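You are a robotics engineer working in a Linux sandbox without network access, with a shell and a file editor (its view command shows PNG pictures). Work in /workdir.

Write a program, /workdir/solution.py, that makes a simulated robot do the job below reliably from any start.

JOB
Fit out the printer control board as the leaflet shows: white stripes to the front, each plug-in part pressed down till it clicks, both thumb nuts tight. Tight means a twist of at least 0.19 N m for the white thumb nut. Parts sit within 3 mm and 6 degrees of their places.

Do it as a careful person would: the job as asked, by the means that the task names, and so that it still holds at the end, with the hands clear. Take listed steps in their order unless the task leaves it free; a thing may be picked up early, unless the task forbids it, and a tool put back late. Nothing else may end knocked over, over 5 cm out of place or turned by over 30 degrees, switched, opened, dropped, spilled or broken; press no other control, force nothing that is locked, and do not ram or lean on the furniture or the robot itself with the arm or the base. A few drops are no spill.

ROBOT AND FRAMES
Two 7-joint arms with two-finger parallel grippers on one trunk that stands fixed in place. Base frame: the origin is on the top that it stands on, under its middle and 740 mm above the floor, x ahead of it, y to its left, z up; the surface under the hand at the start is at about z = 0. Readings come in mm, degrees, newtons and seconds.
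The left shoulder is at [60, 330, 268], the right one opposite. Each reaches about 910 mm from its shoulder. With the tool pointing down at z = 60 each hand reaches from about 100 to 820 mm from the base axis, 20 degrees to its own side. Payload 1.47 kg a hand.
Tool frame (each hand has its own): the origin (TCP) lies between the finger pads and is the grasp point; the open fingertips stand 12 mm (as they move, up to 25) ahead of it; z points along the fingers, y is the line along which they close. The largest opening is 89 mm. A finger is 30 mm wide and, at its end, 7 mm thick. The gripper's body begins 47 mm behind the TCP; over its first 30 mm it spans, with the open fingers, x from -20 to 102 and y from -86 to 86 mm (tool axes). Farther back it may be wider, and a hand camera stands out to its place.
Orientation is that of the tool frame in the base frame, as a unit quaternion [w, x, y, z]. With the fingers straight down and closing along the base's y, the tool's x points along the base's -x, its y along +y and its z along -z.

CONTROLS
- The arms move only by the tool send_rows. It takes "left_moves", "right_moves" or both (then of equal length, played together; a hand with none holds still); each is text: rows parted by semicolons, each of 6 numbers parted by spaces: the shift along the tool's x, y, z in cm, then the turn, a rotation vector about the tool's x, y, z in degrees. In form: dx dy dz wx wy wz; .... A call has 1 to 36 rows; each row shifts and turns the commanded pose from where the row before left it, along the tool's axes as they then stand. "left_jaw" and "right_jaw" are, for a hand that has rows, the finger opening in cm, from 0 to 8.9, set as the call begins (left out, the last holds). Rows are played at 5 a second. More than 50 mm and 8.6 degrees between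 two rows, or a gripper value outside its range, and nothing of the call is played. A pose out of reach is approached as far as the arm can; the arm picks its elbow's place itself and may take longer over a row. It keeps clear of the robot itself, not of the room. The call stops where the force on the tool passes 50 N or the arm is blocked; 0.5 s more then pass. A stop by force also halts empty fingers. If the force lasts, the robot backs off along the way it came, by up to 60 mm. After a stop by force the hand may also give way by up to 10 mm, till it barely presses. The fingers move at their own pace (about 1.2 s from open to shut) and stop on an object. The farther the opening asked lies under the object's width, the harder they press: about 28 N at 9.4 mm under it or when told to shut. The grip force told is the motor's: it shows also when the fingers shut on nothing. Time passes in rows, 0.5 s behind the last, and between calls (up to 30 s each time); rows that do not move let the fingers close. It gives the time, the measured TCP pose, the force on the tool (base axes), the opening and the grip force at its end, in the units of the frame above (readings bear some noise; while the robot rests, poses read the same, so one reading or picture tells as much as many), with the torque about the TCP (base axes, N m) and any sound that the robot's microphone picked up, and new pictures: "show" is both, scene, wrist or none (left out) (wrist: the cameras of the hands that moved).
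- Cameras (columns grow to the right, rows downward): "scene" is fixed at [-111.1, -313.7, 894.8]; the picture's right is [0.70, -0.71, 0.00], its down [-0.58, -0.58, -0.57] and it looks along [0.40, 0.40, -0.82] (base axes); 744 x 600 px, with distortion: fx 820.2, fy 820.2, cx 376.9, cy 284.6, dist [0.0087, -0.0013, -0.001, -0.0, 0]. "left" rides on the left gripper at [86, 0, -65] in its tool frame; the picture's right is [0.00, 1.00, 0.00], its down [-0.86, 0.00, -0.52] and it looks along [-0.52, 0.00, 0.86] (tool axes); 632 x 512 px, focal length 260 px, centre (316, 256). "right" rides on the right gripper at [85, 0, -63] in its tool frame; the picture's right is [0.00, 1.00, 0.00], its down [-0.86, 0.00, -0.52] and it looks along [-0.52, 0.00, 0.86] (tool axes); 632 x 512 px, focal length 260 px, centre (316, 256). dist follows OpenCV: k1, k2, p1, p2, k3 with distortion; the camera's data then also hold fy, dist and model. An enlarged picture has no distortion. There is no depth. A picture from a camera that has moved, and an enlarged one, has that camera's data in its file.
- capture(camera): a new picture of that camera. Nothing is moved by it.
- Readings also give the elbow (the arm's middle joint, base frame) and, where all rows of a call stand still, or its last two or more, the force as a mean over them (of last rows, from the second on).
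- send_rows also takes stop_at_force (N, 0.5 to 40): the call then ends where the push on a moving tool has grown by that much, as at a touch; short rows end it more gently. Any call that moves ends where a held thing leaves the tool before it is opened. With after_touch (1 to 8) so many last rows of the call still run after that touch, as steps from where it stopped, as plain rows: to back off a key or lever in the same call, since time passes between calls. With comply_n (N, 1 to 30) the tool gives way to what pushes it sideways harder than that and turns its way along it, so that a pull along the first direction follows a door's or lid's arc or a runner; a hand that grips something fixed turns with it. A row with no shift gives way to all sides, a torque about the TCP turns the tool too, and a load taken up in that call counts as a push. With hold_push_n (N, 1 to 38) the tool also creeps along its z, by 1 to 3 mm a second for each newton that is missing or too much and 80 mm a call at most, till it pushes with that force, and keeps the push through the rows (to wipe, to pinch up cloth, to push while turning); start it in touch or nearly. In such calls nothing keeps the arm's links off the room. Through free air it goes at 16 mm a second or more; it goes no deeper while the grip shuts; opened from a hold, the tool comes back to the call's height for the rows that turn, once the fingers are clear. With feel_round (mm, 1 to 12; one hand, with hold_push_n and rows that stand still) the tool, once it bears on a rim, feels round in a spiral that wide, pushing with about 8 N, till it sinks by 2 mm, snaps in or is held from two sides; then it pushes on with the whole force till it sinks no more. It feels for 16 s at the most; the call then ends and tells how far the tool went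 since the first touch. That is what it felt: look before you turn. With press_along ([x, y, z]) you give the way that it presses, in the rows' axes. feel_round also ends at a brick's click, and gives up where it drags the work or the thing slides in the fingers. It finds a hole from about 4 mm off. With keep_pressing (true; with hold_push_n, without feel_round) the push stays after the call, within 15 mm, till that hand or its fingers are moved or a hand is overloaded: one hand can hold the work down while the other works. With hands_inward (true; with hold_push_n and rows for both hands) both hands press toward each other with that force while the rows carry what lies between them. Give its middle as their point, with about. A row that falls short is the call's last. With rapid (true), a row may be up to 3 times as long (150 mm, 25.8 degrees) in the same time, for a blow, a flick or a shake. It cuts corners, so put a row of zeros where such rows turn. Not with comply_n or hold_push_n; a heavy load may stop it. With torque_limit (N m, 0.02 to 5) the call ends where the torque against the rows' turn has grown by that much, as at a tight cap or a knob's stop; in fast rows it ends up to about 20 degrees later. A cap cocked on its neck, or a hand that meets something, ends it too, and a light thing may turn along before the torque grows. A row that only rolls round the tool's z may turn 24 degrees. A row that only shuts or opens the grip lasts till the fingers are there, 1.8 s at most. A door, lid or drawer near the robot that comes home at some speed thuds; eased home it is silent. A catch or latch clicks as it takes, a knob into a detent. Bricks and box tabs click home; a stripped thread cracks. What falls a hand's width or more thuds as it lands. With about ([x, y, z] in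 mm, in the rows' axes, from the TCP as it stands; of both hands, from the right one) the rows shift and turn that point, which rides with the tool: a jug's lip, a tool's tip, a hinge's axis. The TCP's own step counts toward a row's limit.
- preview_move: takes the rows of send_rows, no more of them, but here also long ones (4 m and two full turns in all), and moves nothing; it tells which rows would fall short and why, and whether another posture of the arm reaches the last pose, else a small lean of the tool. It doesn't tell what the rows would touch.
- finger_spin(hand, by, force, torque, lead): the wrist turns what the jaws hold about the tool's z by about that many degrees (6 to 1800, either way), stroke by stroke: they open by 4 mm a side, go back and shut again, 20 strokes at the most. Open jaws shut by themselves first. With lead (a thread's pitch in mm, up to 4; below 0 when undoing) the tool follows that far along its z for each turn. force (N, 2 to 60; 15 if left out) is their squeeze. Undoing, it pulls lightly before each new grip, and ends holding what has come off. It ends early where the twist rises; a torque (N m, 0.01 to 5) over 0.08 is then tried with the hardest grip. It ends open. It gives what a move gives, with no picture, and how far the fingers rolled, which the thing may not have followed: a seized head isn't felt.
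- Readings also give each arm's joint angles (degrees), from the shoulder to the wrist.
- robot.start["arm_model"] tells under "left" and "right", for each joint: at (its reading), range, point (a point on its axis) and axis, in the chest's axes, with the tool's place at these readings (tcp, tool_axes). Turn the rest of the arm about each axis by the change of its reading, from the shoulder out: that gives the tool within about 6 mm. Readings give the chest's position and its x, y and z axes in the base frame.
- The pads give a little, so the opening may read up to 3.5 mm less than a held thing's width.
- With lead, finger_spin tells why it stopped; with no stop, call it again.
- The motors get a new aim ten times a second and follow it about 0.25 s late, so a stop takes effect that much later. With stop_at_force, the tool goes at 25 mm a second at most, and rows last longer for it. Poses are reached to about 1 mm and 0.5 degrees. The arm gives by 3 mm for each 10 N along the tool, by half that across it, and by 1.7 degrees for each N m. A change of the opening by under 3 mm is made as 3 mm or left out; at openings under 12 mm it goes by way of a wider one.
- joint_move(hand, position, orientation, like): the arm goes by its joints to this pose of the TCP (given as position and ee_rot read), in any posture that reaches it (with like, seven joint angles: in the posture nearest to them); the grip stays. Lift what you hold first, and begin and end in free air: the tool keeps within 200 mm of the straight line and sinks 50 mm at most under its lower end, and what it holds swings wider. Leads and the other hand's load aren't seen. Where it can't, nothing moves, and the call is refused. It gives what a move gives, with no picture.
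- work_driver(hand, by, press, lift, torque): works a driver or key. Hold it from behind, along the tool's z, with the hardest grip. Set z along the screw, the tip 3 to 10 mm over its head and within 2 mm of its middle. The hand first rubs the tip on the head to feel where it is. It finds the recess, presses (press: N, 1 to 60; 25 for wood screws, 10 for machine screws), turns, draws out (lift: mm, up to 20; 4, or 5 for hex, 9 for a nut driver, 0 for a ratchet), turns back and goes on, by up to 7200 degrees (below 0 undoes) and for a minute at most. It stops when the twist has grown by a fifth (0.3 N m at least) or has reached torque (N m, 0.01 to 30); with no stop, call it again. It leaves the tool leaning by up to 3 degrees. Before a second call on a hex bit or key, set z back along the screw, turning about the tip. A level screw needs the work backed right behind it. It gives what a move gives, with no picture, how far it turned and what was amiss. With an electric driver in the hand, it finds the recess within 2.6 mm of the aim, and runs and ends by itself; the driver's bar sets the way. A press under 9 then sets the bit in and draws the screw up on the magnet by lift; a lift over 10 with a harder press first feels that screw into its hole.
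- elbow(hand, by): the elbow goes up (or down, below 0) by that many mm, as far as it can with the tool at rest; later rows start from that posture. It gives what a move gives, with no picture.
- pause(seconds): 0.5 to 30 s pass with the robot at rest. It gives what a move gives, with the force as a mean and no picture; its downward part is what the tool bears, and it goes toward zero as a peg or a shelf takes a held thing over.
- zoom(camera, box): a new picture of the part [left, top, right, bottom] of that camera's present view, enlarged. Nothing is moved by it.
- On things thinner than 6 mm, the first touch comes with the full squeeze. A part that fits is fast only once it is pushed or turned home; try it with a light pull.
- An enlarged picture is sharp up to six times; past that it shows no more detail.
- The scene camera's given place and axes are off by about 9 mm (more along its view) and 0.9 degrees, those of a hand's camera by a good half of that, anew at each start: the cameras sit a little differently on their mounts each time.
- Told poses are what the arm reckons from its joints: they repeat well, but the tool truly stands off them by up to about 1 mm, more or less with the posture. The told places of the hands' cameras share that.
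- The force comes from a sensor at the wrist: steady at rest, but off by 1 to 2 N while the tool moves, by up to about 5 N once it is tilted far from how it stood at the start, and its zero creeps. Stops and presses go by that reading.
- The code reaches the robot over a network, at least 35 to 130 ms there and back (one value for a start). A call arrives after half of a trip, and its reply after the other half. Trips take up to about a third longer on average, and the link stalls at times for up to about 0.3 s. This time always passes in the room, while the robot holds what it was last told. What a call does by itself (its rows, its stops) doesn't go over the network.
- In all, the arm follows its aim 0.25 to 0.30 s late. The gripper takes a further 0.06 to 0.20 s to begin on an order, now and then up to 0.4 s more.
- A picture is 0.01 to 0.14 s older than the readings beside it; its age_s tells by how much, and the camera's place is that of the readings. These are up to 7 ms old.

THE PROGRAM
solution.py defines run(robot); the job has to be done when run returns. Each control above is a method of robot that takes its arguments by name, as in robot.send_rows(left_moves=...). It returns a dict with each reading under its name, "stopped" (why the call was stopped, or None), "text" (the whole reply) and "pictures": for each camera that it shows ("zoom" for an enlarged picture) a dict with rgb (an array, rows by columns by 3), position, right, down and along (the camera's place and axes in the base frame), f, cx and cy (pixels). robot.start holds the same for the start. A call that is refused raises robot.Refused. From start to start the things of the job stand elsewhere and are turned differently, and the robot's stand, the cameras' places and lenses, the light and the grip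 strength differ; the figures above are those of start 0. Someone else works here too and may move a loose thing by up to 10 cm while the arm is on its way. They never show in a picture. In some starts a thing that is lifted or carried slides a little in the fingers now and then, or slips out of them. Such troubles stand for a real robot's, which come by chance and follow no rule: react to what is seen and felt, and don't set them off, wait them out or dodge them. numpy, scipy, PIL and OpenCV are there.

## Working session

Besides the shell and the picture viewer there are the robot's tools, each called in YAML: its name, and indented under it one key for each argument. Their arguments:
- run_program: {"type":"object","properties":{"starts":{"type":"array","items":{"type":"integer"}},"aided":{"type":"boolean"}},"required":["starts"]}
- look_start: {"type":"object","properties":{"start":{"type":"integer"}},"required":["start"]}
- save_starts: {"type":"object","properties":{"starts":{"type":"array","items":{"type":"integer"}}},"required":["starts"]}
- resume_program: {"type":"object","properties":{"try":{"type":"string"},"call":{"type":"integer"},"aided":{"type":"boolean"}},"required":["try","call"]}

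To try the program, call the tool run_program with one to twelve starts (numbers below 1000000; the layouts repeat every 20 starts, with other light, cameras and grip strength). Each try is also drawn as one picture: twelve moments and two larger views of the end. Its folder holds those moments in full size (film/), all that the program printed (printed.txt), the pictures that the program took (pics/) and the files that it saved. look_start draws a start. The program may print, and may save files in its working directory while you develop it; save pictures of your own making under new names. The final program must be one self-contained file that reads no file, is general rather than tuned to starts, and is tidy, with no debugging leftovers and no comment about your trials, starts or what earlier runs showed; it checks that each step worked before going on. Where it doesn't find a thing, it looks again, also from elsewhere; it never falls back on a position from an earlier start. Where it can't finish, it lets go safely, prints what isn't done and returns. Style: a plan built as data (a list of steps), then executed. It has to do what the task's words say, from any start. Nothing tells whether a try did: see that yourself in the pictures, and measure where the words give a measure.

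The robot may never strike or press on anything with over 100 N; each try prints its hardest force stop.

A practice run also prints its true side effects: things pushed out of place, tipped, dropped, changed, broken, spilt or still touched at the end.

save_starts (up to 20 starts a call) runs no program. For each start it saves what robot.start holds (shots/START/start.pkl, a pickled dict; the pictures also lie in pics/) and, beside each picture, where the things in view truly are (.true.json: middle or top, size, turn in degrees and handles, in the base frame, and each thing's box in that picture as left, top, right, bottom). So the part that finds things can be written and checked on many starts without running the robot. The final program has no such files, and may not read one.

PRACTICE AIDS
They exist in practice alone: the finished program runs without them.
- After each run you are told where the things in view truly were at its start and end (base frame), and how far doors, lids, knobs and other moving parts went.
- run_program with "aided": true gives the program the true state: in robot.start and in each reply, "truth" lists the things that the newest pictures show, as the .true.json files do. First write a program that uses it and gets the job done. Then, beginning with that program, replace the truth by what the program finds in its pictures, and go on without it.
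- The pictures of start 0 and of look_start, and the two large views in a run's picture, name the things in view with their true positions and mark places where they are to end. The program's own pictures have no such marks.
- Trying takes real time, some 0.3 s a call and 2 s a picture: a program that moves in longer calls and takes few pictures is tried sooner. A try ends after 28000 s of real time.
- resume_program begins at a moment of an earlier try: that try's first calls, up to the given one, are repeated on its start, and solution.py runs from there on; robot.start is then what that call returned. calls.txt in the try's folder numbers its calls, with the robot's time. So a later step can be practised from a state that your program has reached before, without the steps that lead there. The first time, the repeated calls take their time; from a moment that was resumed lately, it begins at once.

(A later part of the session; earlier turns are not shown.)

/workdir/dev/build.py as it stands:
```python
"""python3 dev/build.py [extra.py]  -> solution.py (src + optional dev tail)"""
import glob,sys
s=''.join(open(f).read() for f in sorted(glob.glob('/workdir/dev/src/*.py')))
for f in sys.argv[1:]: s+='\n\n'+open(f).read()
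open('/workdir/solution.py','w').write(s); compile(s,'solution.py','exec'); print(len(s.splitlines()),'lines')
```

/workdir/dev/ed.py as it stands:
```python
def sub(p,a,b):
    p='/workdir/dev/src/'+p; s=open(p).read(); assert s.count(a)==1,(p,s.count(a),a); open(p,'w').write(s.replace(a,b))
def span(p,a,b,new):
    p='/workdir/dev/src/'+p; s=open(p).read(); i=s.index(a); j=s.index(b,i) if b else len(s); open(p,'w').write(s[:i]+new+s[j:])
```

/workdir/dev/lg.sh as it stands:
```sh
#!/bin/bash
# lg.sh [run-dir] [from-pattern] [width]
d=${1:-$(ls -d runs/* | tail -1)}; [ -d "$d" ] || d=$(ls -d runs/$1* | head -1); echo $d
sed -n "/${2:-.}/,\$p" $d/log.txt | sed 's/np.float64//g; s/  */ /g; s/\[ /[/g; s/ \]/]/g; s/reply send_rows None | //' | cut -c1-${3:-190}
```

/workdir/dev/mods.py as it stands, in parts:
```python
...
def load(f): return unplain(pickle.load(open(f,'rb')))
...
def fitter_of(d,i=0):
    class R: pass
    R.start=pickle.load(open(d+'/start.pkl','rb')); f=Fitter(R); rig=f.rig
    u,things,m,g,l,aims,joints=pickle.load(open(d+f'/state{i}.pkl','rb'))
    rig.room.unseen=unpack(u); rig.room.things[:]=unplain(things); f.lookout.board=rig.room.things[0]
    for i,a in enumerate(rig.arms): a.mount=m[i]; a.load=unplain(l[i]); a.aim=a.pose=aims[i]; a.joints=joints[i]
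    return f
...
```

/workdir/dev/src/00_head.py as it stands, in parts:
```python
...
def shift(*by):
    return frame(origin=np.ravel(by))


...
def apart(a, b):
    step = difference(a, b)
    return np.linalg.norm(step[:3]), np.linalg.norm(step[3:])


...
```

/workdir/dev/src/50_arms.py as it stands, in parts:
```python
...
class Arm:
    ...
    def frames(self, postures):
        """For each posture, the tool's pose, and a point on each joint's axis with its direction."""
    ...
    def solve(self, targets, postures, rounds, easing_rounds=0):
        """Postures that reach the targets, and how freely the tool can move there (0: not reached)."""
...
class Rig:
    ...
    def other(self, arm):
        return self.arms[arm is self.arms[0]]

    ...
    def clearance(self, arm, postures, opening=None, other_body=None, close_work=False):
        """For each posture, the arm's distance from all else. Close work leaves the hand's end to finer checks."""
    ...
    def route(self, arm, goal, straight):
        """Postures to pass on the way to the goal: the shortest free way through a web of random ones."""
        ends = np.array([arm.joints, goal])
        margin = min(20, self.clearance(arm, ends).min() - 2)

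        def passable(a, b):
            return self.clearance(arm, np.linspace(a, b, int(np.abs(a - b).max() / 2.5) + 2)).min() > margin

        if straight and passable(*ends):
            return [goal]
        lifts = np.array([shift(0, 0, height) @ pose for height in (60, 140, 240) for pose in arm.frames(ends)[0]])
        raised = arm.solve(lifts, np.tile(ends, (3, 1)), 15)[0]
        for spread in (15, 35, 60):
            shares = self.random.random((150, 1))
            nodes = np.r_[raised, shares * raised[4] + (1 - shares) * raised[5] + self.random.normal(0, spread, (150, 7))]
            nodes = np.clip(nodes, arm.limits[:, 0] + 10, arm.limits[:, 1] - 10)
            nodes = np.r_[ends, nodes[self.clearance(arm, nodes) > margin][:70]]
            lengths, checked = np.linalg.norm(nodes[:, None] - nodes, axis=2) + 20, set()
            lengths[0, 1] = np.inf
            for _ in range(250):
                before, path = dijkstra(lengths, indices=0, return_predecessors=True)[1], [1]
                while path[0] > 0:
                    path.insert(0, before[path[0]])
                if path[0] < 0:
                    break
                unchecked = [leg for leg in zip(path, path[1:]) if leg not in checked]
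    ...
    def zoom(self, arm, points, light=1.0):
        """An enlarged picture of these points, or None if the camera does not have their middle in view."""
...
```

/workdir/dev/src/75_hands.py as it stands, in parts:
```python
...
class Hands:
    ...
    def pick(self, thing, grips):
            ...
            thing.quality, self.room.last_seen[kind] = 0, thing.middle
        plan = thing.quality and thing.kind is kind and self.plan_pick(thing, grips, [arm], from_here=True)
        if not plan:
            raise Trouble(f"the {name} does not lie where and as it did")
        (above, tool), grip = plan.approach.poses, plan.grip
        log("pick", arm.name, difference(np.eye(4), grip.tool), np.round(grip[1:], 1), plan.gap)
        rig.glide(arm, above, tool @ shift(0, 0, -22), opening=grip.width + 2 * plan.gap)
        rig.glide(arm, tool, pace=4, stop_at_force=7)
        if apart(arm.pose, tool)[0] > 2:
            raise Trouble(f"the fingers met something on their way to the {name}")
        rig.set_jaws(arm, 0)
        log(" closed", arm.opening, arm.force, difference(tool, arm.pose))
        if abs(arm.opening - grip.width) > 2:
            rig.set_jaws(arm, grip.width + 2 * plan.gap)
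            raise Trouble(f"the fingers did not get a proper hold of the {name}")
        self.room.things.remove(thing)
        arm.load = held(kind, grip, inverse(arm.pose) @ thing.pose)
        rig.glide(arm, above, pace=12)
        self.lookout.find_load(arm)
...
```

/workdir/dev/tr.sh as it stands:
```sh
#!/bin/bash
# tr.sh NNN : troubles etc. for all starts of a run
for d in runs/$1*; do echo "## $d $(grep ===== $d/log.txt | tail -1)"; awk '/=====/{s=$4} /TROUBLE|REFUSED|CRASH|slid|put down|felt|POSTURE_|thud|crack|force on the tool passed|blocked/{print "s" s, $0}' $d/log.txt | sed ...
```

```bash
cd /workdir && dev/lg.sh 028 . 170 | grep -v "rec \|twins\|above\|in? \|load \|reply send\|heard\|pressed\|left at\|in place" | head -70
```

```text
runs/028_start4
[203 0s] ===== 1 green driver cpu 1 real 118
[221 308s] pick right [25.38 -0. 4.9 72.69 -0. -164.67] [20.3 21.4] 6
[222 312s] right hand out of reach, approached as far as the arm can: row 3 (row 3: the arm would meet the robot's body; short by 11.0 mm and 0.0 degrees)
[223 312s] right hand out of reach, approached as far as the arm can: row 2 (row 2: the arm would meet the robot's body; short by 4.0 mm and 0.0 degrees)
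[223 312s] TROUBLE the fingers met something on their way to the green driver
[253 363s] pick right [22.74 -0. -0.19 81.16 -0. -160.66] [20.3 19.1] 6
[254 366s] right hand out of reach, approached as far as the arm can: row 3 (row 3: the arm would meet the robot's body; short by 5.0 mm and 0.0 degrees)
[255 367s] right hand out of reach, approached as far as the arm can: row 1 (row 1: the arm would meet the robot's body; short by 3.0 mm and 0.0 degrees)
[255 367s] TROUBLE the fingers met something on their way to the green driver
[263 379s] REFUSED joint_move it found no way there; nothing moved right [80 36 -5 66 0 79 106] [84 28 -9 78 2 77 137] [219 286 232] [191 256 233] other [-15 -50 -23 123 
[264 380s] REFUSED joint_move it found no way there; nothing moved right [84 29 -9 66 2 87 136] [84 28 -9 78 2 77 137] [192 257 293] [191 256 233] other [-15 -50 -23 123 
[265 382s] REFUSED joint_move it found no way there; nothing moved right [84 29 -9 67 2 87 136] [84 28 -9 78 2 77 137] [191 257 292] [191 256 233] other [-15 -50 -23 123 
[265 382s] TROUBLE the right arm's moves were refused
[273 394s] pick right [24.13 0. 3.17 77.42 -0. -162.5] [20.3 21.9] 6
[274 397s] right hand out of reach, approached as far as the arm can: row 3 (row 3: the arm would meet the robot's body; short by 11.0 mm and 0.0 degrees)
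[275 398s] right hand out of reach, approached as far as the arm can: row 1 (row 1: the arm would meet the robot's body; short by 4.0 mm and 0.0 degrees)
[275 398s] TROUBLE the fingers met something on their way to the green driver
[296 430s] pick right [21.61 0. -5.02 80.38 -0. -161.06] [20.3 15.2] 6
[299 437s] closed 20.4 [-0.8 -0.8 -0.5] [0.16 -0.17 0.25 -0.19 -0. 0.09]
[301 439s] put down right [330.98 -225. 9.81]
[325 473s] pick left [30.52 2.23 21.88 -0. -119.24 -0.] [13.3 6.] 6
[328 479s] closed 13.7 [-0.5 -0.1 -0.1] [-0.15 -0.08 0.2 0.11 -0.12 -0.16]
[330 481s] put down left [338.15 268.15 6.17]
[345 504s] pick left [22.24 0. -5. 127.28 0. -127.28] [20.3 20.8] 6
[348 510s] closed 20.4 [0.1 -0.4 -0.2] [-0.38 -0.14 -0.18 -0.09 -0.12 0.08]
[350 512s] meet 2.2 [352.22 -28.98 131.59] [-0.3 -0.44 -0.85] 3.2 1
[360 526s] closed 13.7 13.3 [-1.5 -0.8 0.5] [-0.1 -0.1 -0.2] [-0. -0.04 -0.28 -0.18 -0.03 0.16]
[384 552s] ===== 2 green driver cpu 45 real 300
[398 572s] pick left [18.14 0. -5. 127.28 0. -127.28] [20.3 29.4] 6
[401 579s] closed 20.4 [-0.1 -0.2 0.2] [-0.08 0.54 0.17 -0.14 0.13 -0.05]
[403 581s] meet 0.5 [361.56 -108.21 85.1] [-0.36 -0.57 -0.74] 3.1 1
[415 598s] closed 13.7 13.3 [-1. -0.5 0.6] [-0.3 0. 0.1] [-0.51 0.18 -0.15 0.34 0.22 0.12]
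[427 611s] slid? 030 [0.09 -0.11 0.37] 0.6 False
[428 613s] route 031 [46. 18.32]
[428 613s] TROUBLE the left arm finds no free way
[435 626s] slid? 032 [0.15 0.38 0.85] 0.59 True
[447 646s] ===== 3 purple driver cpu 63 real 373
[467 680s] pick right [25.47 0. -6.88 0. -73.25 0.] [20.3 10.5] 6
[470 687s] closed 20.4 [-1.2 -0.8 0.4] [0.25 0.04 0.37 0.04 0.03 0.01]
[472 689s] put down right [320. -214.02 9.81]
[473 690s] POSTURE [48. -3.3 19.4 140.2 2.6 45.2 51.9] [37.85 -3.34 29.48 139.98 3.39 45.47 51.12]
[495 723s] pick right [19.35 0. -10.51 0. -71.72 0.] [20.3 16.6] 6
[498 729s] closed 20.4 [-1.1 -1.1 0.5] [0.31 -0.14 -0.41 0.05 0.1 0.09]
[500 731s] put down right [259.02 275. 9.81]
[513 750s] pick right [18.14 0. -5. 127.28 0. -127.28] [20.3 29.4] 6
[516 755s] closed 20.4 [-1.2 -0.3 0.5] [-0.13 0.23 -0.15 0.02 -0.04 -0.07]
[518 757s] meet 0.2 [387.94 -130.32 119.5] [-0.22 0.36 -0.91] 2.6 1
[530 776s] closed 13.7 13.3 [-0.8 0.6 0.] [-0.4 -1.5 0.2] [0.23 0.15 -0.78 -0.08 0.23 -0.07]
[540 787s] slid? 047 [2.26 -0.07 -0.16] 0.73 False
[544 790s] slid? 048 [2.38 0.71 1.64] 0.67 True
[544 790s] TROUBLE the purple driver has slid in the fingers
[564 823s] ===== 4 purple driver cpu 93 real 501
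[573 835s] pick right [18.14 0. -5. 127.28 0. -127.28] [20.3 29.4] 6
[576 842s] closed 20.4 [-0.9 -1.3 1.1] [-0.34 0.17 -0.4 -0.03 -0.12 0.23]
[578 844s] meet 1.3 [384.44 -141.35 119.01] [-0.19 0.59 -0.78] 2.6 1
[587 856s] slid? 055 [1.24 2.86 2.59] 0.85 True
[590 863s] closed 13.7 13.3 [-0.9 -0.2 0.4] [-0.2 -0.9 0.3] [0.06 0.18 0.42 0.24 0.03 0.01]
[611 885s] ===== 5 red fuse cpu 99 real 541
```

```bash
cd /workdir && cat > dev/t14.py <<'E'
import sys; sys.path.insert(0,'/workdir/dev')
from mods import *
d,i,n=sys.argv[1:4]
f=fitter_of('runs/'+d,int(i)); rig=f.rig
name,ends,oj,op,ld=load(glob.glob(f'runs/{d}/dump/{int(n):03d}_*')[0]); arm=rig.arms[name=='right']; o=rig.other(arm); o.joints=oj; arm.joints=ends[0]; arm.opening=op; arm.load=ld
print(name,ends.round(),arm.frames(ends)[0][:,:3,3].round(),arm.frames(ends)[0][:,:3,2],'other',o.frames(oj[None])[0][:,:3,3].round(),rig.clearance(arm,ends))
print(rig.clearance(arm,np.linspace(*ends,20)).round())
for k in range(6):
    t=time.time()
    try: print(len(rig.route(arm,ends[1],True)),round(time.time()-t,1))
    except Trouble: print('fail',round(time.time()-t,1))
E
python3 dev/t14.py 028_start4 2 31 | grep -v "^  route"
```

```text
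left [[-14. -33.  -7. 118.  -4.  95. 100.]
 [ 73. -24.   3. 159. -37.  50. -69.]] [[330. 451. 400.]
 [221.  58. 143.]] [[ 0.    0.   -1.  ]
 [ 0.48  0.09 -0.88]] other [[326.  80.  65.]] [46.   18.32]
[ 46.  46.  46.  46.  46.  46.  46.  46.  46.  35.  12.  -7. -30. -54. -59. -55. -57. -21.   5.  18.]
fail 4.8
fail 4.5
fail 4.3
fail 4.0
fail 4.2
fail 4.0
```

```bash
cd /workdir && python3 - <<'E'
import sys; sys.path.insert(0,'dev')
from ed import *
span('50_arms.py','''        lifts = np.array([shift(0, 0, height)''','''            lengths, checked =''','''        tools = arm.frames(ends)[0]
        lifts = np.array([[shift(0, 0, height) @ tools, tools @ shift(0, 0, -height)] for height in (240, 140, 60)])
        raised = arm.solve(lifts.reshape(-1, 4, 4), np.tile(ends, (6, 1)), 15)[0]
        for spread in (15, 35, 60):
            shares = self.random.random((150, 1))
            nodes = shares * raised[0] + (1 - shares) * raised[1]
            nodes[::3] = raised[self.random.integers(len(raised), size=50)]
            nodes = np.r_[raised, nodes + self.random.normal(0, spread, (150, 7))]
            nodes = np.clip(nodes, arm.limits[:, 0] + 10, arm.limits[:, 1] - 10)
            nodes = np.r_[ends, nodes[self.clearance(arm, nodes) > margin][:70]]
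''')
sub('75_hands.py','''        if apart(arm.pose, tool)[0] > 2:
            raise''','''        if apart(arm.pose, tool)[0] > 2:
            arm.shunned = np.r_[arm.shunned, [plan.approach.posture]]
            raise''')
E
python3 dev/t14.py 028_start4 2 31 | grep -v "^  route"
```

```text
left [[-14. -33.  -7. 118.  -4.  95. 100.]
 [ 73. -24.   3. 159. -37.  50. -69.]] [[330. 451. 400.]
 [221.  58. 143.]] [[ 0.    0.   -1.  ]
 [ 0.48  0.09 -0.88]] other [[326.  80.  65.]] [46.   18.32]
[ 46.  46.  46.  46.  46.  46.  46.  46.  46.  35.  12.  -7. -30. -54. -59. -55. -57. -21.   5.  18.]
fail 4.8
fail 4.3
3 2.2
fail 4.4
fail 4.9
4 1.4
```

```bash
cd /workdir && python3 - <<'E'
import sys; sys.path.insert(0,'dev')
from ed import *
sub('50_arms.py','''        for spread in (15, 35, 60):
            shares = self.random.random((150, 1))
''','''        for spread, least_gap in ((15, 20), (20, 12), (35, 12), (55, 9)):
            margin, shares = min(margin, least_gap), self.random.random((150, 1))
''')
E
python3 dev/t14.py 028_start4 2 31 | grep -v "^  route" | tail -6; python3 dev/build.py dev/x_debug.py
```

```text
3 2.6
3 3.2
3 0.9
3 3.3
4 2.5
3 2.7
2207 lines
```

run_program:
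  starts: [9,10,11,12,13]

```text
start 9: the program ran to its end; ended at 1416 s after 766 calls; force stops 0; side effects: none; picture: runs/029_start9/film.png
truly, at the start (base frame, mm): orange fan bridge middle [263.0, 83.0, 8.0], turned 58.0 degrees; green motor driver middle [395.0, 158.0, 7.0], turned -166.0 degrees; green motor driver middle [466.0, 11.0, 7.0], turned 12.0 degrees; green motor driver middle [369.0, 248.0, 7.0], turned 122.0 degrees; purple motor driver middle [457.0, 78.0, 7.0], turned 33.0 degrees; purple motor driver middle [453.0, -125.0, 7.0], turned -132.0 degrees; blue radio module middle [534.0, 229.0, 7.0], turned 4.0 degrees; red fuse middle [388.0, -325.0, 3.0], turned 71.0 degrees; blue fuse middle [490.0, -212.0, 3.0], turned -176.0 degrees; wide terminal block middle [200.0, -50.0, 6.0], turned -82.0 degrees; narrow terminal block middle [492.0, -57.0, 6.0], turned 130.0 degrees; white thumb nut middle [369.0, -196.0, 8.0], turned -78.0 degrees; white thumb nut middle [429.0, -220.0, 8.0], turned -55.0 degrees; teal filament spool middle [365.0, 335.0, 84.0], turned 0.0 degrees; grey spool chock middle [365.0, 335.0, 11.0], turned -90.0 degrees; white plug holder middle [290.0, -220.0, 5.0], turned -90.0 degrees
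truly, at the end (base frame, mm): orange fan bridge middle [376.0, -20.0, 54.0], turned 90.0 degrees; green motor driver middle [375.0, 8.0, 27.0], turned -90.0 degrees; green motor driver middle [375.0, 36.0, 27.0], turned -90.0 degrees; green motor driver middle [375.0, -20.0, 27.0], turned -90.0 degrees; purple motor driver middle [375.0, -48.0, 27.0], turned -90.0 degrees; purple motor driver middle [375.0, -76.0, 27.0], turned -90.0 degrees; blue radio module middle [328.0, -80.0, 23.0], turned -89.0 degrees; red fuse middle [328.0, 43.0, 24.0], turned 90.0 degrees; blue fuse middle [328.0, 14.0, 24.0], turned -90.0 degrees; wide terminal block middle [328.0, -17.0, 25.0], turned -90.0 degrees; narrow terminal block middle [328.0, -44.0, 25.0], turned -90.0 degrees; white thumb nut middle [375.0, 70.0, 58.0], turned -68.0 degrees; white thumb nut middle [375.0, -110.0, 58.0], turned -66.0 degrees; teal filament spool middle [365.0, 335.0, 84.0], turned 0.0 degrees; black thumb nut middle [290.0, -538.0, 64.0], turned -90.0 degrees; small white gear middle [331.0, -600.0, 67.0], turned 0.0 degrees
The board is fitted out.

start 10: the program ran to its end; ended at 1413 s after 785 calls; force stops 1, the hardest at 50 N; side effects: none; picture: runs/029_start10/film.png
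truly, at the start (base frame, mm): orange fan bridge middle [467.0, 9.0, 8.0], turned -79.0 degrees; green motor driver middle [257.0, 114.0, 7.0], turned -116.0 degrees; green motor driver middle [211.0, -46.0, 7.0], turned -174.0 degrees; green motor driver middle [195.0, 209.0, 7.0], turned 175.0 degrees; purple motor driver middle [489.0, 240.0, 7.0], turned -148.0 degrees; purple motor driver middle [297.0, 164.0, 7.0], turned -92.0 degrees; blue radio module middle [419.0, 173.0, 7.0], turned 108.0 degrees; red fuse middle [251.0, -17.0, 3.0], turned -89.0 degrees; blue fuse middle [425.0, -300.0, 3.0], turned 34.0 degrees; wide terminal block middle [132.0, -211.0, 6.0], turned -169.0 degrees; narrow terminal block middle [262.0, 18.0, 6.0], turned 165.0 degrees; white thumb nut middle [450.0, -156.0, 8.0], turned -67.0 degrees; white thumb nut middle [381.0, -156.0, 8.0], turned -99.0 degrees; white plug holder middle [290.0, -170.0, 5.0], turned -90.0 degrees; leaflet middle [634.0, 30.0, 133.0], turned -90.0 degrees; teal filament spool middle [365.0, 385.0, 84.0], turned 0.0 degrees
truly, at the end (base frame, mm): orange fan bridge middle [375.0, 30.0, 54.0], turned -90.0 degrees; blue radio module middle [328.0, -30.0, 23.0], turned -90.0 degrees; red fuse middle [328.0, 93.0, 24.0], turned 90.0 degrees; blue fuse middle [328.0, 64.0, 24.0], turned -89.0 degrees; wide terminal block middle [328.0, 33.0, 25.0], turned -90.0 degrees; narrow terminal block middle [328.0, 6.0, 25.0], turned -90.0 degrees; white thumb nut middle [375.0, -60.0, 58.0], turned -97.0 degrees; white thumb nut middle [375.0, 120.0, 58.0], turned -99.0 degrees; teal filament spool middle [365.0, 385.0, 84.0], turned 0.0 degrees; black thumb nut middle [290.0, -488.0, 64.0], turned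 -90.0 degrees; small white gear middle [331.0, -550.0, 67.0], turned 0.0 degrees; big white gear middle [290.0, -550.0, 69.0], turned -90.0 degrees; green bearing cover middle [290.0, -550.0, 51.0], turned -90.0 degrees; new drive shaft middle [290.0, -550.0, 50.0], turned -90.0 degrees; clogged drive shaft middle [305.0, -380.0, 39.0], turned -90.0 degrees; ball bearing middle [324.0, 485.0, 15.0], turned -90.0 degrees
The board is fitted out.

start 11: the program ran to its end; ended at 2271 s after 1554 calls; force stops 0; side effects: none; picture: runs/029_start11/film.png
truly, at the start (base frame, mm): orange fan bridge middle [425.0, 30.0, 8.0], turned -90.0 degrees; green motor driver middle [373.0, 187.0, 7.0], turned 55.0 degrees; green motor driver middle [177.0, -50.0, 7.0], turned 155.0 degrees; green motor driver middle [328.0, 264.0, 7.0], turned 36.0 degrees; purple motor driver middle [124.0, 98.0, 7.0], turned 77.0 degrees; purple motor driver middle [440.0, -109.0, 7.0], turned 62.0 degrees; blue radio module middle [302.0, 190.0, 7.0], turned -110.0 degrees; red fuse middle [171.0, -127.0, 3.0], turned 37.0 degrees; blue fuse middle [228.0, -14.0, 3.0], turned -172.0 degrees; wide terminal block middle [164.0, -240.0, 6.0], turned -20.0 degrees; narrow terminal block middle [218.0, -296.0, 6.0], turned 124.0 degrees; white thumb nut middle [348.0, -131.0, 8.0], turned 77.0 degrees; white thumb nut middle [420.0, -191.0, 8.0], turned 130.0 degrees; leaflet middle [580.0, 48.0, 133.0], turned -89.0 degrees; teal filament spool middle [315.0, 385.0, 84.0], turned 0.0 degrees; white plug holder middle [240.0, -170.0, 5.0], turned -90.0 degrees
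truly, at the end (base frame, mm): orange fan bridge middle [326.0, 31.0, 54.0], turned 90.0 degrees; blue radio module middle [278.0, -30.0, 22.0], turned -90.0 degrees; red fuse middle [278.0, 94.0, 24.0], turned 89.0 degrees; blue fuse middle [278.0, 64.0, 24.0], turned -90.0 degrees; wide terminal block middle [278.0, 33.0, 25.0], turned -90.0 degrees; narrow terminal block middle [278.0, 6.0, 25.0], turned -90.0 degrees; white thumb nut middle [325.0, -60.0, 58.0], turned 81.0 degrees; white thumb nut middle [325.0, 120.0, 58.0], turned 140.0 degrees; teal filament spool middle [315.0, 385.0, 84.0], turned 0.0 degrees; black thumb nut middle [240.0, -488.0, 64.0], turned -90.0 degrees; small white gear middle [281.0, -550.0, 67.0], turned 0.0 degrees; big white gear middle [240.0, -550.0, 69.0], turned -90.0 degrees; green bearing cover middle [240.0, -550.0, 51.0], turned -90.0 degrees; new drive shaft middle [240.0, -550.0, 50.0], turned -90.0 degrees; clogged drive shaft middle [255.0, -380.0, 39.0], turned -90.0 degrees; leaflet middle [534.0, -550.0, 133.0], turned -90.0 degrees
The board is fitted out.

start 12: the program ran to its end; ended at 1568 s after 887 calls; force stops 0; side effects: none; picture: runs/029_start12/film.png
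truly, at the start (base frame, mm): orange fan bridge middle [419.0, -145.0, 8.0], turned 85.0 degrees; green motor driver middle [109.0, 96.0, 7.0], turned -169.0 degrees; green motor driver middle [308.0, 229.0, 7.0], turned 41.0 degrees; green motor driver middle [431.0, 0.0, 7.0], turned 170.0 degrees; purple motor driver middle [161.0, 151.0, 7.0], turned 145.0 degrees; purple motor driver middle [286.0, 280.0, 7.0], turned -2.0 degrees; blue radio module middle [205.0, 10.0, 7.0], turned -112.0 degrees; red fuse middle [168.0, -166.0, 3.0], turned 114.0 degrees; blue fuse middle [163.0, 99.0, 3.0], turned -46.0 degrees; wide terminal block middle [347.0, -311.0, 6.0], turned 89.0 degrees; narrow terminal block middle [131.0, 10.0, 6.0], turned -103.0 degrees; white thumb nut middle [235.0, -50.0, 8.0], turned -149.0 degrees; white thumb nut middle [341.0, -211.0, 8.0], turned -80.0 degrees; leaflet middle [584.0, 30.0, 133.0], turned -90.0 degrees; leaflet middle [534.0, -550.0, 133.0], turned -90.0 degrees; clogged drive shaft middle [255.0, -380.0, 39.0], turned -90.0 degrees
truly, at the end (base frame, mm): orange fan bridge middle [325.0, 30.0, 54.0], turned 90.0 degrees; green motor driver middle [325.0, 86.0, 27.0], turned -90.0 degrees; purple motor driver middle [325.0, -26.0, 27.0], turned -90.0 degrees; purple motor driver middle [325.0, 2.0, 27.0], turned -90.0 degrees; blue radio module middle [278.0, -30.0, 23.0], turned -90.0 degrees; red fuse middle [278.0, 93.0, 24.0], turned 90.0 degrees; blue fuse middle [278.0, 64.0, 25.0], turned 91.0 degrees; wide terminal block middle [278.0, 33.0, 25.0], turned -90.0 degrees; narrow terminal block middle [278.0, 6.0, 25.0], turned -90.0 degrees; white thumb nut middle [325.0, -60.0, 58.0], turned 172.0 degrees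; white thumb nut middle [325.0, 120.0, 58.0], turned -69.0 degrees; teal filament spool middle [315.0, 385.0, 84.0], turned 0.0 degrees; black thumb nut middle [240.0, -488.0, 64.0], turned -90.0 degrees; small white gear middle [281.0, -550.0, 67.0], turned 0.0 degrees; big white gear middle [240.0, -550.0, 69.0], turned -90.0 degrees; green bearing cover middle [240.0, -550.0, 51.0], turned -90.0 degrees
The board is fitted out.

start 13: the program ran to its end; ended at 1781 s after 986 calls; force stops 0; side effects: none; picture: runs/029_start13/film.png
truly, at the start (base frame, mm): orange fan bridge middle [435.0, -27.0, 8.0], turned -90.0 degrees; green motor driver middle [235.0, -36.0, 7.0], turned 55.0 degrees; green motor driver middle [438.0, 173.0, 7.0], turned -20.0 degrees; green motor driver middle [279.0, 139.0, 7.0], turned 85.0 degrees; purple motor driver middle [234.0, -80.0, 7.0], turned -12.0 degrees; purple motor driver middle [177.0, -59.0, 7.0], turned -85.0 degrees; blue radio module middle [345.0, 230.0, 7.0], turned -103.0 degrees; red fuse middle [388.0, -214.0, 3.0], turned -99.0 degrees; wide terminal block middle [432.0, -211.0, 6.0], turned 124.0 degrees; narrow terminal block middle [368.0, -35.0, 6.0], turned -109.0 degrees; white thumb nut middle [322.0, -175.0, 8.0], turned -164.0 degrees; white thumb nut middle [397.0, -292.0, 8.0], turned -139.0 degrees; teal filament spool middle [315.0, 335.0, 84.0], turned 0.0 degrees; leaflet middle [571.0, -25.0, 133.0], turned -90.0 degrees; white plug holder middle [240.0, -220.0, 5.0], turned -90.0 degrees; clogged drive shaft middle [255.0, -430.0, 39.0], turned -90.0 degrees
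truly, at the end (base frame, mm): orange fan bridge middle [325.0, -20.0, 54.0], turned -90.0 degrees; blue radio module middle [278.0, -80.0, 22.0], turned -90.0 degrees; red fuse middle [278.0, 43.0, 24.0], turned 90.0 degrees; blue fuse middle [278.0, 14.0, 24.0], turned 90.0 degrees; wide terminal block middle [278.0, -17.0, 25.0], turned -90.0 degrees; narrow terminal block middle [278.0, -44.0, 25.0], turned -90.0 degrees; white thumb nut middle [325.0, -110.0, 58.0], turned 170.0 degrees; white thumb nut middle [325.0, 70.0, 58.0], turned -129.0 degrees; teal filament spool middle [315.0, 335.0, 84.0], turned 0.0 degrees; black thumb nut middle [240.0, -538.0, 64.0], turned -90.0 degrees; small white gear middle [281.0, -600.0, 67.0], turned 0.0 degrees; clogged drive shaft middle [255.0, -430.0, 39.0], turned -90.0 degrees; big white gear middle [240.0, -600.0, 69.0], turned -90.0 degrees; green bearing cover middle [240.0, -600.0, 51.0], turned -90.0 degrees; new drive shaft middle [240.0, -600.0, 50.0], turned -90.0 degrees; orange shaft holder middle [255.0, -430.0, 8.0], turned -90.0 degrees
The board is fitted out.
```

```bash
cd /workdir; dev/tr.sh 029 130 | grep -v "slid? \|felt\|put down" | head -70
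```

```text
## runs/029_start10 [781 1410s] ===== 15 END cpu 136 real 988
s4 [314 404s] reply joint_move stopped (right hand): the held thing left the tool; the commanded pose is now the measured one | he
s4 [314 404s] TROUBLE the purple driver slipped out of the fingers
s4 [321 415s] REFUSED joint_move it found no way there; nothing moved right [49 -8 7 123 22 68 -104] [76 20 8 113 -4 46 -102] [242
s4 [322 416s] REFUSED joint_move it found no way there; nothing moved right [48 -9 6 115 21 77 -101] [76 20 8 113 -4 46 -102] [242
s4 [323 417s] REFUSED joint_move it found no way there; nothing moved right [49 -6 9 118 15 84 -99] [76 20 8 113 -4 46 -102] [209 
s4 [323 417s] TROUBLE the right arm's moves were refused
s5 [384 502s] TROUBLE the fingers met something on their way to the red fuse
s5 [398 524s] reply send_rows stopped in row 1 (right hand): the force on the tool passed its limit at 50 N (the readings are from
s5 [398 524s] TROUBLE the right arm was held up: stopped in row 1 (right hand): the force on the tool passed its limit at 50 N (th
s5 [409 539s] TROUBLE the fingers did not get a proper hold of the red fuse
s11 [685 968s] TROUBLE the thumb nut slipped out of the fingers
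## runs/029_start11 [1553 2268s] ===== 15 END cpu 528 real 1832
s6 [632 776s] TROUBLE there is no room for the fingers at the blue fuse
s6 [662 821s] TROUBLE the fingers met something on their way to the blue fuse
s6 [686 863s] TROUBLE the fingers did not get a proper hold of the blue fuse
s6 [693 870s] TROUBLE the blue fuse does not lie where and as it did
s6 [861 1053s] TROUBLE there is no room for the fingers at the blue fuse
s6 [1050 1262s] TROUBLE there is no room for the fingers at the blue fuse
s6 [1088 1324s] TROUBLE the blue fuse slipped out of the fingers
s6 [1222 1522s] TROUBLE no good hold of a blue fuse was to be had
s10 [1406 1771s] TROUBLE the right arm was held up: stopped (right hand): the held thing left the tool; the commanded pose is now 
s10 [1407 1773s] TROUBLE the fan bridge slipped out of the fingers
## runs/029_start12 [883 1565s] ===== 15 END cpu 269 real 1193
s0 [181 213s] TROUBLE the green driver has slid in the fingers
s2 [263 328s] TROUBLE the fingers did not get a proper hold of the green driver
s2 [269 335s] TROUBLE the green driver does not lie where and as it did
s4 [411 525s] TROUBLE the purple driver has slid in the fingers
s5 [452 598s] REFUSED joint_move it found no way there; nothing moved left [64 11 9 119 -3 50 -19] [71 13 9 115 -3 52 -75] [207 -1
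s5 [452 598s] REFUSED joint_move it found no way there; nothing moved left [64 11 9 119 -3 50 -19] [71 13 9 115 -3 52 -75] [207 -1
s5 [452 598s] REFUSED joint_move it found no way there; nothing moved left [64 11 9 119 -3 50 -19] [71 13 9 115 -3 52 -75] [207 -1
s5 [452 598s] TROUBLE the left arm's moves were refused
s7 [546 741s] TROUBLE the wide terminal block does not lie where and as it did
s7 [551 747s] TROUBLE the wide terminal block does not lie where and as it did
s7 [556 753s] TROUBLE the wide terminal block does not lie where and as it did
s7 [617 862s] TROUBLE no good hold of a wide terminal block was to be had
## runs/029_start13 [984 1777s] ===== 15 END cpu 355 real 1341
s1 [207 259s] TROUBLE the green driver slipped out of the fingers
s1 [228 293s] TROUBLE the green driver does not lie where and as it did
s2 [289 414s] TROUBLE the fingers did not get a proper hold of the green driver
s3 [403 607s] reply joint_move stopped (right hand): the held thing left the tool; the commanded pose is now the measured one | he
s3 [403 607s] TROUBLE the purple driver slipped out of the fingers
s3 [424 639s] reply joint_move stopped (right hand): the held thing left the tool; the commanded pose is now the measured one | he
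s3 [424 639s] TROUBLE the purple driver slipped out of the fingers
s5 [557 820s] TROUBLE the red fuse slipped out of the fingers
s6 [630 932s] TROUBLE the fingers did not get a proper hold of the blue fuse
## runs/029_start9 [765 1412s] ===== 15 END cpu 160 real 1009
```

```bash
cd /workdir && dev/lg.sh 029_start10 "===== 5" 200 | grep -v "rec .*q0\.[0-3]" | head -24; echo; dev/lg.sh 029_start11 "===== 6" 150 | sed '/===== 7/,$d' | grep -v "rec \|reply send" | head -60
```

```text
runs/029_start10
[376 492s] ===== 5 red fuse cpu 76 real 405
[380 498s] POSTURE [38.9 1.1 20.4 142. -0.6 36.9 60.1] [54.02 1.07 5.3 141.88 -0.16 37.06 59.87]
[382 498s] rec 088 3 [251. -16.] -> red fuse [250.9 -16.6 2.6] up[-0. 1. 0.] q0.81
[382 498s] pick left [0. 24. -5. 69.28 69.28 -69.28] [19. 10.1] 6
[384 502s] reply send_rows stopped in row 6 (left hand): the force on the tool changed by as much as was asked; the commanded pose now lies on the row's line, as far along as the tool got | stopped in
[384 502s] TROUBLE the fingers met something on their way to the red fuse
[394 517s] rec 089 3 [251. -17.] -> red fuse [249.6 -16.5 2.6] up[-0. 1. -0.] q0.84
[394 517s] pick right [0. 24. -5. 69.28 69.28 -69.28] [19. 10.1] 6
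[396 522s] reply send_rows stopped in row 6 (right hand): the force on the tool changed by as much as was asked; the commanded pose now lies on the row's line, as far along as the tool got | stopped i
[397 523s] closed 0.0 [0.9 -0.9 1.9] [0. 0.15 -2.1 -0.12 0.23 -0.12]
[398 524s] reply send_rows stopped in row 1 (right hand): the force on the tool passed its limit at 50 N (the readings are from after the stop); the commanded pose is now the measured one | stops so f
[398 524s] TROUBLE the right arm was held up: stopped in row 1 (right hand): the force on the tool passed its limit at 50 N (the readings are from after the stop); the commanded pose is now the measur
[399 526s] reply pause None | stops so far: 1, the hardest at 50 N
[400 527s] stops so far: 1, the hardest at 50 N
[401 529s] stops so far: 1, the hardest at 50 N
[402 531s] stops so far: 1, the hardest at 50 N
[403 532s] reply joint_move None | stops so far: 1, the hardest at 50 N
[405 532s] rec 090 3 [250. -16.] -> red fuse [250.2 -14.3 2.6] up[0. 1. 0.] q0.85
[405 532s] pick right [0. 24. -5. 69.28 69.28 -69.28] [19. 10.1] 6
[406 534s] stops so far: 1, the hardest at 50 N
[407 536s] reply send_rows stopped in row 6 (right hand): the force on the tool changed by as much as was asked; the commanded pose now lies on the row's line, as far along as the tool got | stops so 
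[408 538s] stops so far: 1, the hardest at 50 N
[408 538s] closed 0.0 [0.3 -0.5 1.5] [0.03 0.04 -2.1 0. -0.11 -0.04]

runs/029_start11
[460 585s] ===== 6 blue fuse cpu 94 real 479
[493 642s] POSTURE [41.3 4.5 15.6 108. -0.9 64.9 -2.8] [53.18 4.08 3.13 108.26 0.21 64.72 -3.73]
[632 776s] TROUBLE there is no room for the fingers at the blue fuse
[660 816s] pick left [-0. 25.39 17.54 67.68 67.68 -70.29] [19. 20.2] 3
[662 821s] TROUBLE the fingers met something on their way to the blue fuse
[682 854s] pick right [0. 24.7 23.69 69.64 69.64 -69.05] [19. 21.1] 3
[685 861s] closed 0.0 [0.1 0.1 5.8] [-0.63 -0.12 -1.71 0.03 0.25 -0.14]
[686 863s] TROUBLE the fingers did not get a proper hold of the blue fuse
[693 870s] TROUBLE the blue fuse does not lie where and as it did
[822 1026s] POSTURE [-15.4 -1.3 14.6 100.2 16.2 66.8 -50.3] [-4.53 -1.32 3.81 100.46 16.13 66.56 -50.32]
[861 1053s] TROUBLE there is no room for the fingers at the blue fuse
[1050 1262s] TROUBLE there is no room for the fingers at the blue fuse
[1065 1287s] pick left [-2.14 28.84 12.68 87.35 25.52 25.52] [12.5 5.2] 6
[1068 1294s] closed 13.7 [0.6 -1.3 -0.4] [0.03 -0.03 -0.41 -0.13 -0.1 0.04]
[1070 1296s] slid? 409 [0.13 0. 0.15] 0.38 False
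[1070 1296s] load 410 [1.05 4.44 0. 0. 0. 0.03] [0.22 -0.37 0.31] 0.54
[1070 1296s] put down left [401.7 218.3 4.88]
[1081 1312s] pick left [0. 23.2 -5. 69.28 69.28 -69.28] [19. 13.] 6
[1084 1318s] closed 18.8 [0.1 -1.3 -0.6] [0.17 -0.01 0.2 -0.06 0.15 -0.05]
[1086 1319s] slid? 412 [0.11 -0. 3.17] 0.81 False
[1086 1319s] load 413 [-0. 0.44 -0.06 3.17 -0. 0.] [-0.56 -0.01 0.1] 0.81
[1086 1319s] meet 2.0 [215.88 -122.49 95.99] [0.46 -0.18 -0.87] 3.0 1
[1088 1324s] reply joint_move stopped (left hand): the held thing left the tool; the commanded pose is now the measured one | stopped (left hand): the
[1088 1324s] TROUBLE the blue fuse slipped out of the fingers
[1120 1364s] POSTURE [40.9 -2. 19.3 121.2 -3.7 61.1 -87.9] [54.35 -2.02 6.07 121.16 -4.37 61.18 -87.39]
[1123 1364s] drag right [425.47 30. 7.4] [-6. 10.39 0.] [0. 0. -1.]
[1128 1382s] on it [0.53 0.3 -0.36] [-0.2 -1.2 4.8]
[1129 1383s] dragged [-5.97 11.3 -0.26] [0.2 -0.5 4.1]
[1161 1425s] POSTURE [43.9 -2.1 16.6 121.2 -4. 60.9 -87.5] [54.66 -1.88 5.81 121. -4.4 61.21 -87.33]
[1168 1436s] pick right [-7.31 -0. 32.68 179.67 0. -10.88] [39.8 100.] 6
[1171 1442s] closed 40.1 [0.2 -0.1 1.6] [0.18 0.49 -0.04 0.1 0.04 0.24]
[1173 1444s] load 440 [-0.15 -0. -0.04 0. -0.12 -0.] [-0.29 -0.06 -0.01] 0.9
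[1173 1444s] put down right [345. -300. 0.3]
[1182 1457s] pick right [-0. 26.03 17.2 67.28 67.28 -70.54] [19. 12.7] 3
[1185 1467s] closed 18.8 [0.7 -0.3 0.9] [0.16 -0.15 0.32 -0.06 -0.07 -0.05]
[1187 1468s] load 442 [0. 0.32 -0.14 2.99 -0. 0.] [0.46 0.02 0.03] 0.82
[1187 1468s] put down right [385.52 225. 2.9]
[1201 1491s] pick left [-0. 24.96 5.03 68.55 -68.55 69.75] [19. 21.5] 6
[1204 1496s] closed 18.8 [0.3 -1.4 -1.1] [0.02 0.35 0.56 -0.11 0.16 -0.22]
[1206 1498s] slid? 444 [0.53 0.03 3.69] 0.8 False
[1206 1498s] load 445 [-0. -0.98 0.4 -3.69 0. -0.] [0.44 -0.14 0.23] 0.8
[1206 1498s] put down left [388.3 218.3 2.9]
[1217 1515s] pick left [0. 25.17 18.09 67.99 67.99 -70.1] [19. 22.6] 6
[1220 1521s] closed 18.8 [0.4 -1.4 -1.] [0.47 0.04 0.46 0.13 -0.06 0.14]
[1222 1522s] load 447 [0. -0.2 -0.48 1.27 -0. 0.] [0.26 -0.2 0.01] 0.91
[1222 1522s] TROUBLE no good hold of a blue fuse was to be had
[1223 1524s] put down left [395. 215.53 2.9]
[1232 1534s] pick left [0. 23.2 -5. 69.28 69.28 -69.28] [19. 13.] 6
[1235 1540s] closed 18.8 [0.5 -1.4 -1.] [0.14 -0.31 0.3 0.08 0.08 -0.12]
[1237 1542s] slid? 449 [0.36 0. 3.17] 0.75 False
[1237 1542s] load 450 [0. 0.25 -0.22 3.17 -0. 0.] [0.83 0.47 -0.03] 0.75
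[1237 1542s] meet 1.1 [188.22 -34.02 127.26] [0.19 -0.33 -0.93] 2.3 0
[1244 1552s] load 451 [0. -0.41 -0.34 -2.28 0. 0.] [1.01 0.33 -0.07] [-0.01 0.03 -0.11] 0.9
[1247 1556s] closed 5.1 5.2 [1.5 0.8 1.] [0.4 -1.9 -0.9] [-0.33 -0.16 0.09 -0. 0.02 0.08]
[1251 1558s] load 452 [0.19 -0. 0.31 -0. -0.82 -0.] [-0.44 0.48 0.18] [-0.14 -0.27 0.35] 0.89
[1254 1564s] POSTURE [42.6 0.6 18.7 125.7 -0.8 54.5 -28.1] [54.51 0.59 6.67 125.63 -0.58 54.54 -28.37]
[1258 1568s] load 453 [0.03 0. 0.1 0. -0.62 -0.] [-0. 0. 0.12] [-0.01 -0.39 -0.07] 0.91
[1259 1569s] above [0.09 -0.22 9.27 -0.06 0.06 -0.04]
[1260 1571s] in? [0.59 0.08 6.07 -0.06 0.06 -0.04] [-0.9 -1.4 5.5]
```

```bash
cd /workdir && python3 dev/show.py 029_start10 88 89 90 91; dev/lg.sh 029_start10 "^.408 538s. closed" 200 | grep -v "stops so far: 1, the hardest at 50 N$" | head -8; sed -n '383,385p;395,399p' runs/029_start10/calls.txt | cut -c1-300
```

```text
runs/029_start10
383 500.2 s send_rows
384 502.3 s send_rows
385 504.0 s pause
395 519.7 s send_rows
396 521.9 s send_rows
397 523.1 s send_rows
398 524.1 s send_rows
399 525.8 s pause
```

View /workdir/view/a.png

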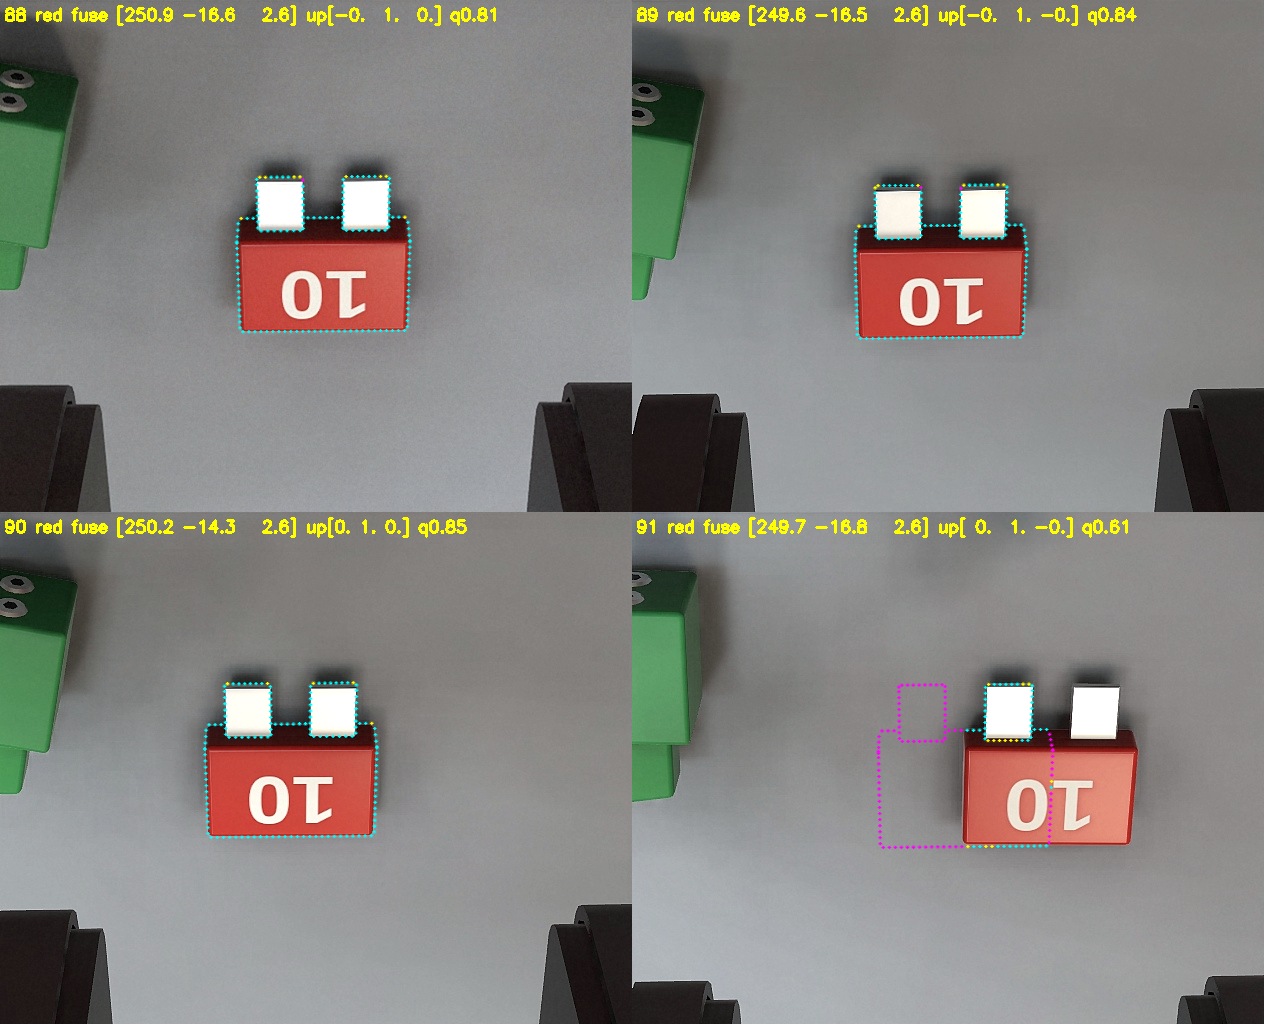

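```bash
cd /workdir && cat > solution.py <<'E'
import numpy as np
def run(robot):
    def p(r): print(np.round(r['left_position'],1),r['left_width'],np.round(r['left_wrist_force'],1),np.round(r['left_ft_torque'],2))
    p(robot.start)
    p(robot.send_rows(left_moves="0 0 0.5 0 0 0;"*2+"0 0 0.5 0 0 0"))
    for i in range(9): p(robot.send_rows(left_moves="0 0 0.1 0 0 0; 0 0 0 0 0 0; 0 0 0 0 0 0"))
    robot.zoom(camera='left',box=[216,260,416,422])
    robot.capture(camera='scene')
E
```

```text
(no output)
```

resume_program:
  try: "029_start10"
  call: 383

```text
start 10: the program ran to its end; ended at 512 s after 12 calls; force stops 0; side effects: cb terminal narrow is still touched; picture: runs/030_start10/film.png
truly, at the start (base frame, mm): orange fan bridge middle [467.0, 9.0, 8.0], turned -79.0 degrees; green motor driver middle [257.0, 114.0, 7.0], turned -116.0 degrees; green motor driver middle [211.0, -46.0, 7.0], turned -174.0 degrees; green motor driver middle [195.0, 209.0, 7.0], turned 175.0 degrees; purple motor driver middle [489.0, 240.0, 7.0], turned -148.0 degrees; purple motor driver middle [297.0, 164.0, 7.0], turned -92.0 degrees; blue radio module middle [419.0, 173.0, 7.0], turned 108.0 degrees; red fuse middle [251.0, -17.0, 3.0], turned -89.0 degrees; blue fuse middle [425.0, -300.0, 3.0], turned 34.0 degrees; wide terminal block middle [132.0, -211.0, 6.0], turned -169.0 degrees; narrow terminal block middle [262.0, 18.0, 6.0], turned 165.0 degrees; white thumb nut middle [450.0, -156.0, 8.0], turned -67.0 degrees; white thumb nut middle [381.0, -156.0, 8.0], turned -99.0 degrees; white plug holder middle [290.0, -170.0, 5.0], turned -90.0 degrees; leaflet middle [634.0, 30.0, 133.0], turned -90.0 degrees; teal filament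 spool middle [365.0, 385.0, 84.0], turned 0.0 degrees
truly, at the end (base frame, mm): orange fan bridge middle [467.0, 9.0, 8.0], turned -79.0 degrees; green motor driver middle [375.0, 58.0, 27.0], turned -90.0 degrees; green motor driver middle [375.0, 30.0, 27.0], turned -90.0 degrees; green motor driver middle [375.0, 86.0, 27.0], turned -90.0 degrees; purple motor driver middle [375.0, -26.0, 27.0], turned -90.0 degrees; purple motor driver middle [375.0, 2.0, 27.0], turned -90.0 degrees; blue radio module middle [419.0, 173.0, 7.0], turned 108.0 degrees; red fuse middle [251.0, -17.0, 3.0], turned -89.0 degrees; blue fuse middle [425.0, -300.0, 3.0], turned 34.0 degrees; wide terminal block middle [132.0, -211.0, 6.0], turned -169.0 degrees; narrow terminal block middle [262.0, 17.0, 6.0], turned -93.0 degrees; white thumb nut middle [450.0, -156.0, 8.0], turned -67.0 degrees; white thumb nut middle [381.0, -156.0, 8.0], turned -99.0 degrees; white plug holder middle [290.0, -170.0, 5.0], turned -90.0 degrees; black thumb nut middle [290.0, -488.0, 64.0], turned -90.0 degrees; small white gear middle [331.0, -550.0, 67.0], turned 0.0 degrees
[264.9 -16.7  48.9] 30.3 [ 0.4 -0.2 -0.3] [0.03 0.07 0.01]
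[265.1 -16.6  33.7] 30.3 [ 0.  -0.3  0. ] [0.05 0.01 0.01]
[265.3 -16.5  32.6] 30.3 [ 0.3 -0.2  0.1] [0.03 0.05 0.01]
[265.2 -16.6  31.8] 30.3 [ 0.1 -0.5  0.4] [0.08 0.01 0.02]
[265.3 -16.4  30.7] 30.3 [ 0.  -0.2  0.2] [ 0.04 -0.02  0.01]
[265.2 -16.7  29.8] 30.3 [ 0.2 -0.1  0.4] [0.01 0.03 0.01]
[265.2 -16.6  28.8] 30.3 [ 0.3 -0.1  0.6] [0.02 0.03 0.  ]
[265.2 -16.8  28.7] 30.3 [0. 0. 3.] [0.11 0.05 0.02]
[265.2 -17.   28.5] 30.9 [-0.5  0.4  5. ] [0.17 0.05 0.02]
[265.4 -16.8  28.5] 30.9 [-0.9 -0.2  6.8] [0.21 0.   0.03]
[265.5 -17.3  28.4] 30.9 [-1.3  0.6  9.2] [0.29 0.01 0.04]
```

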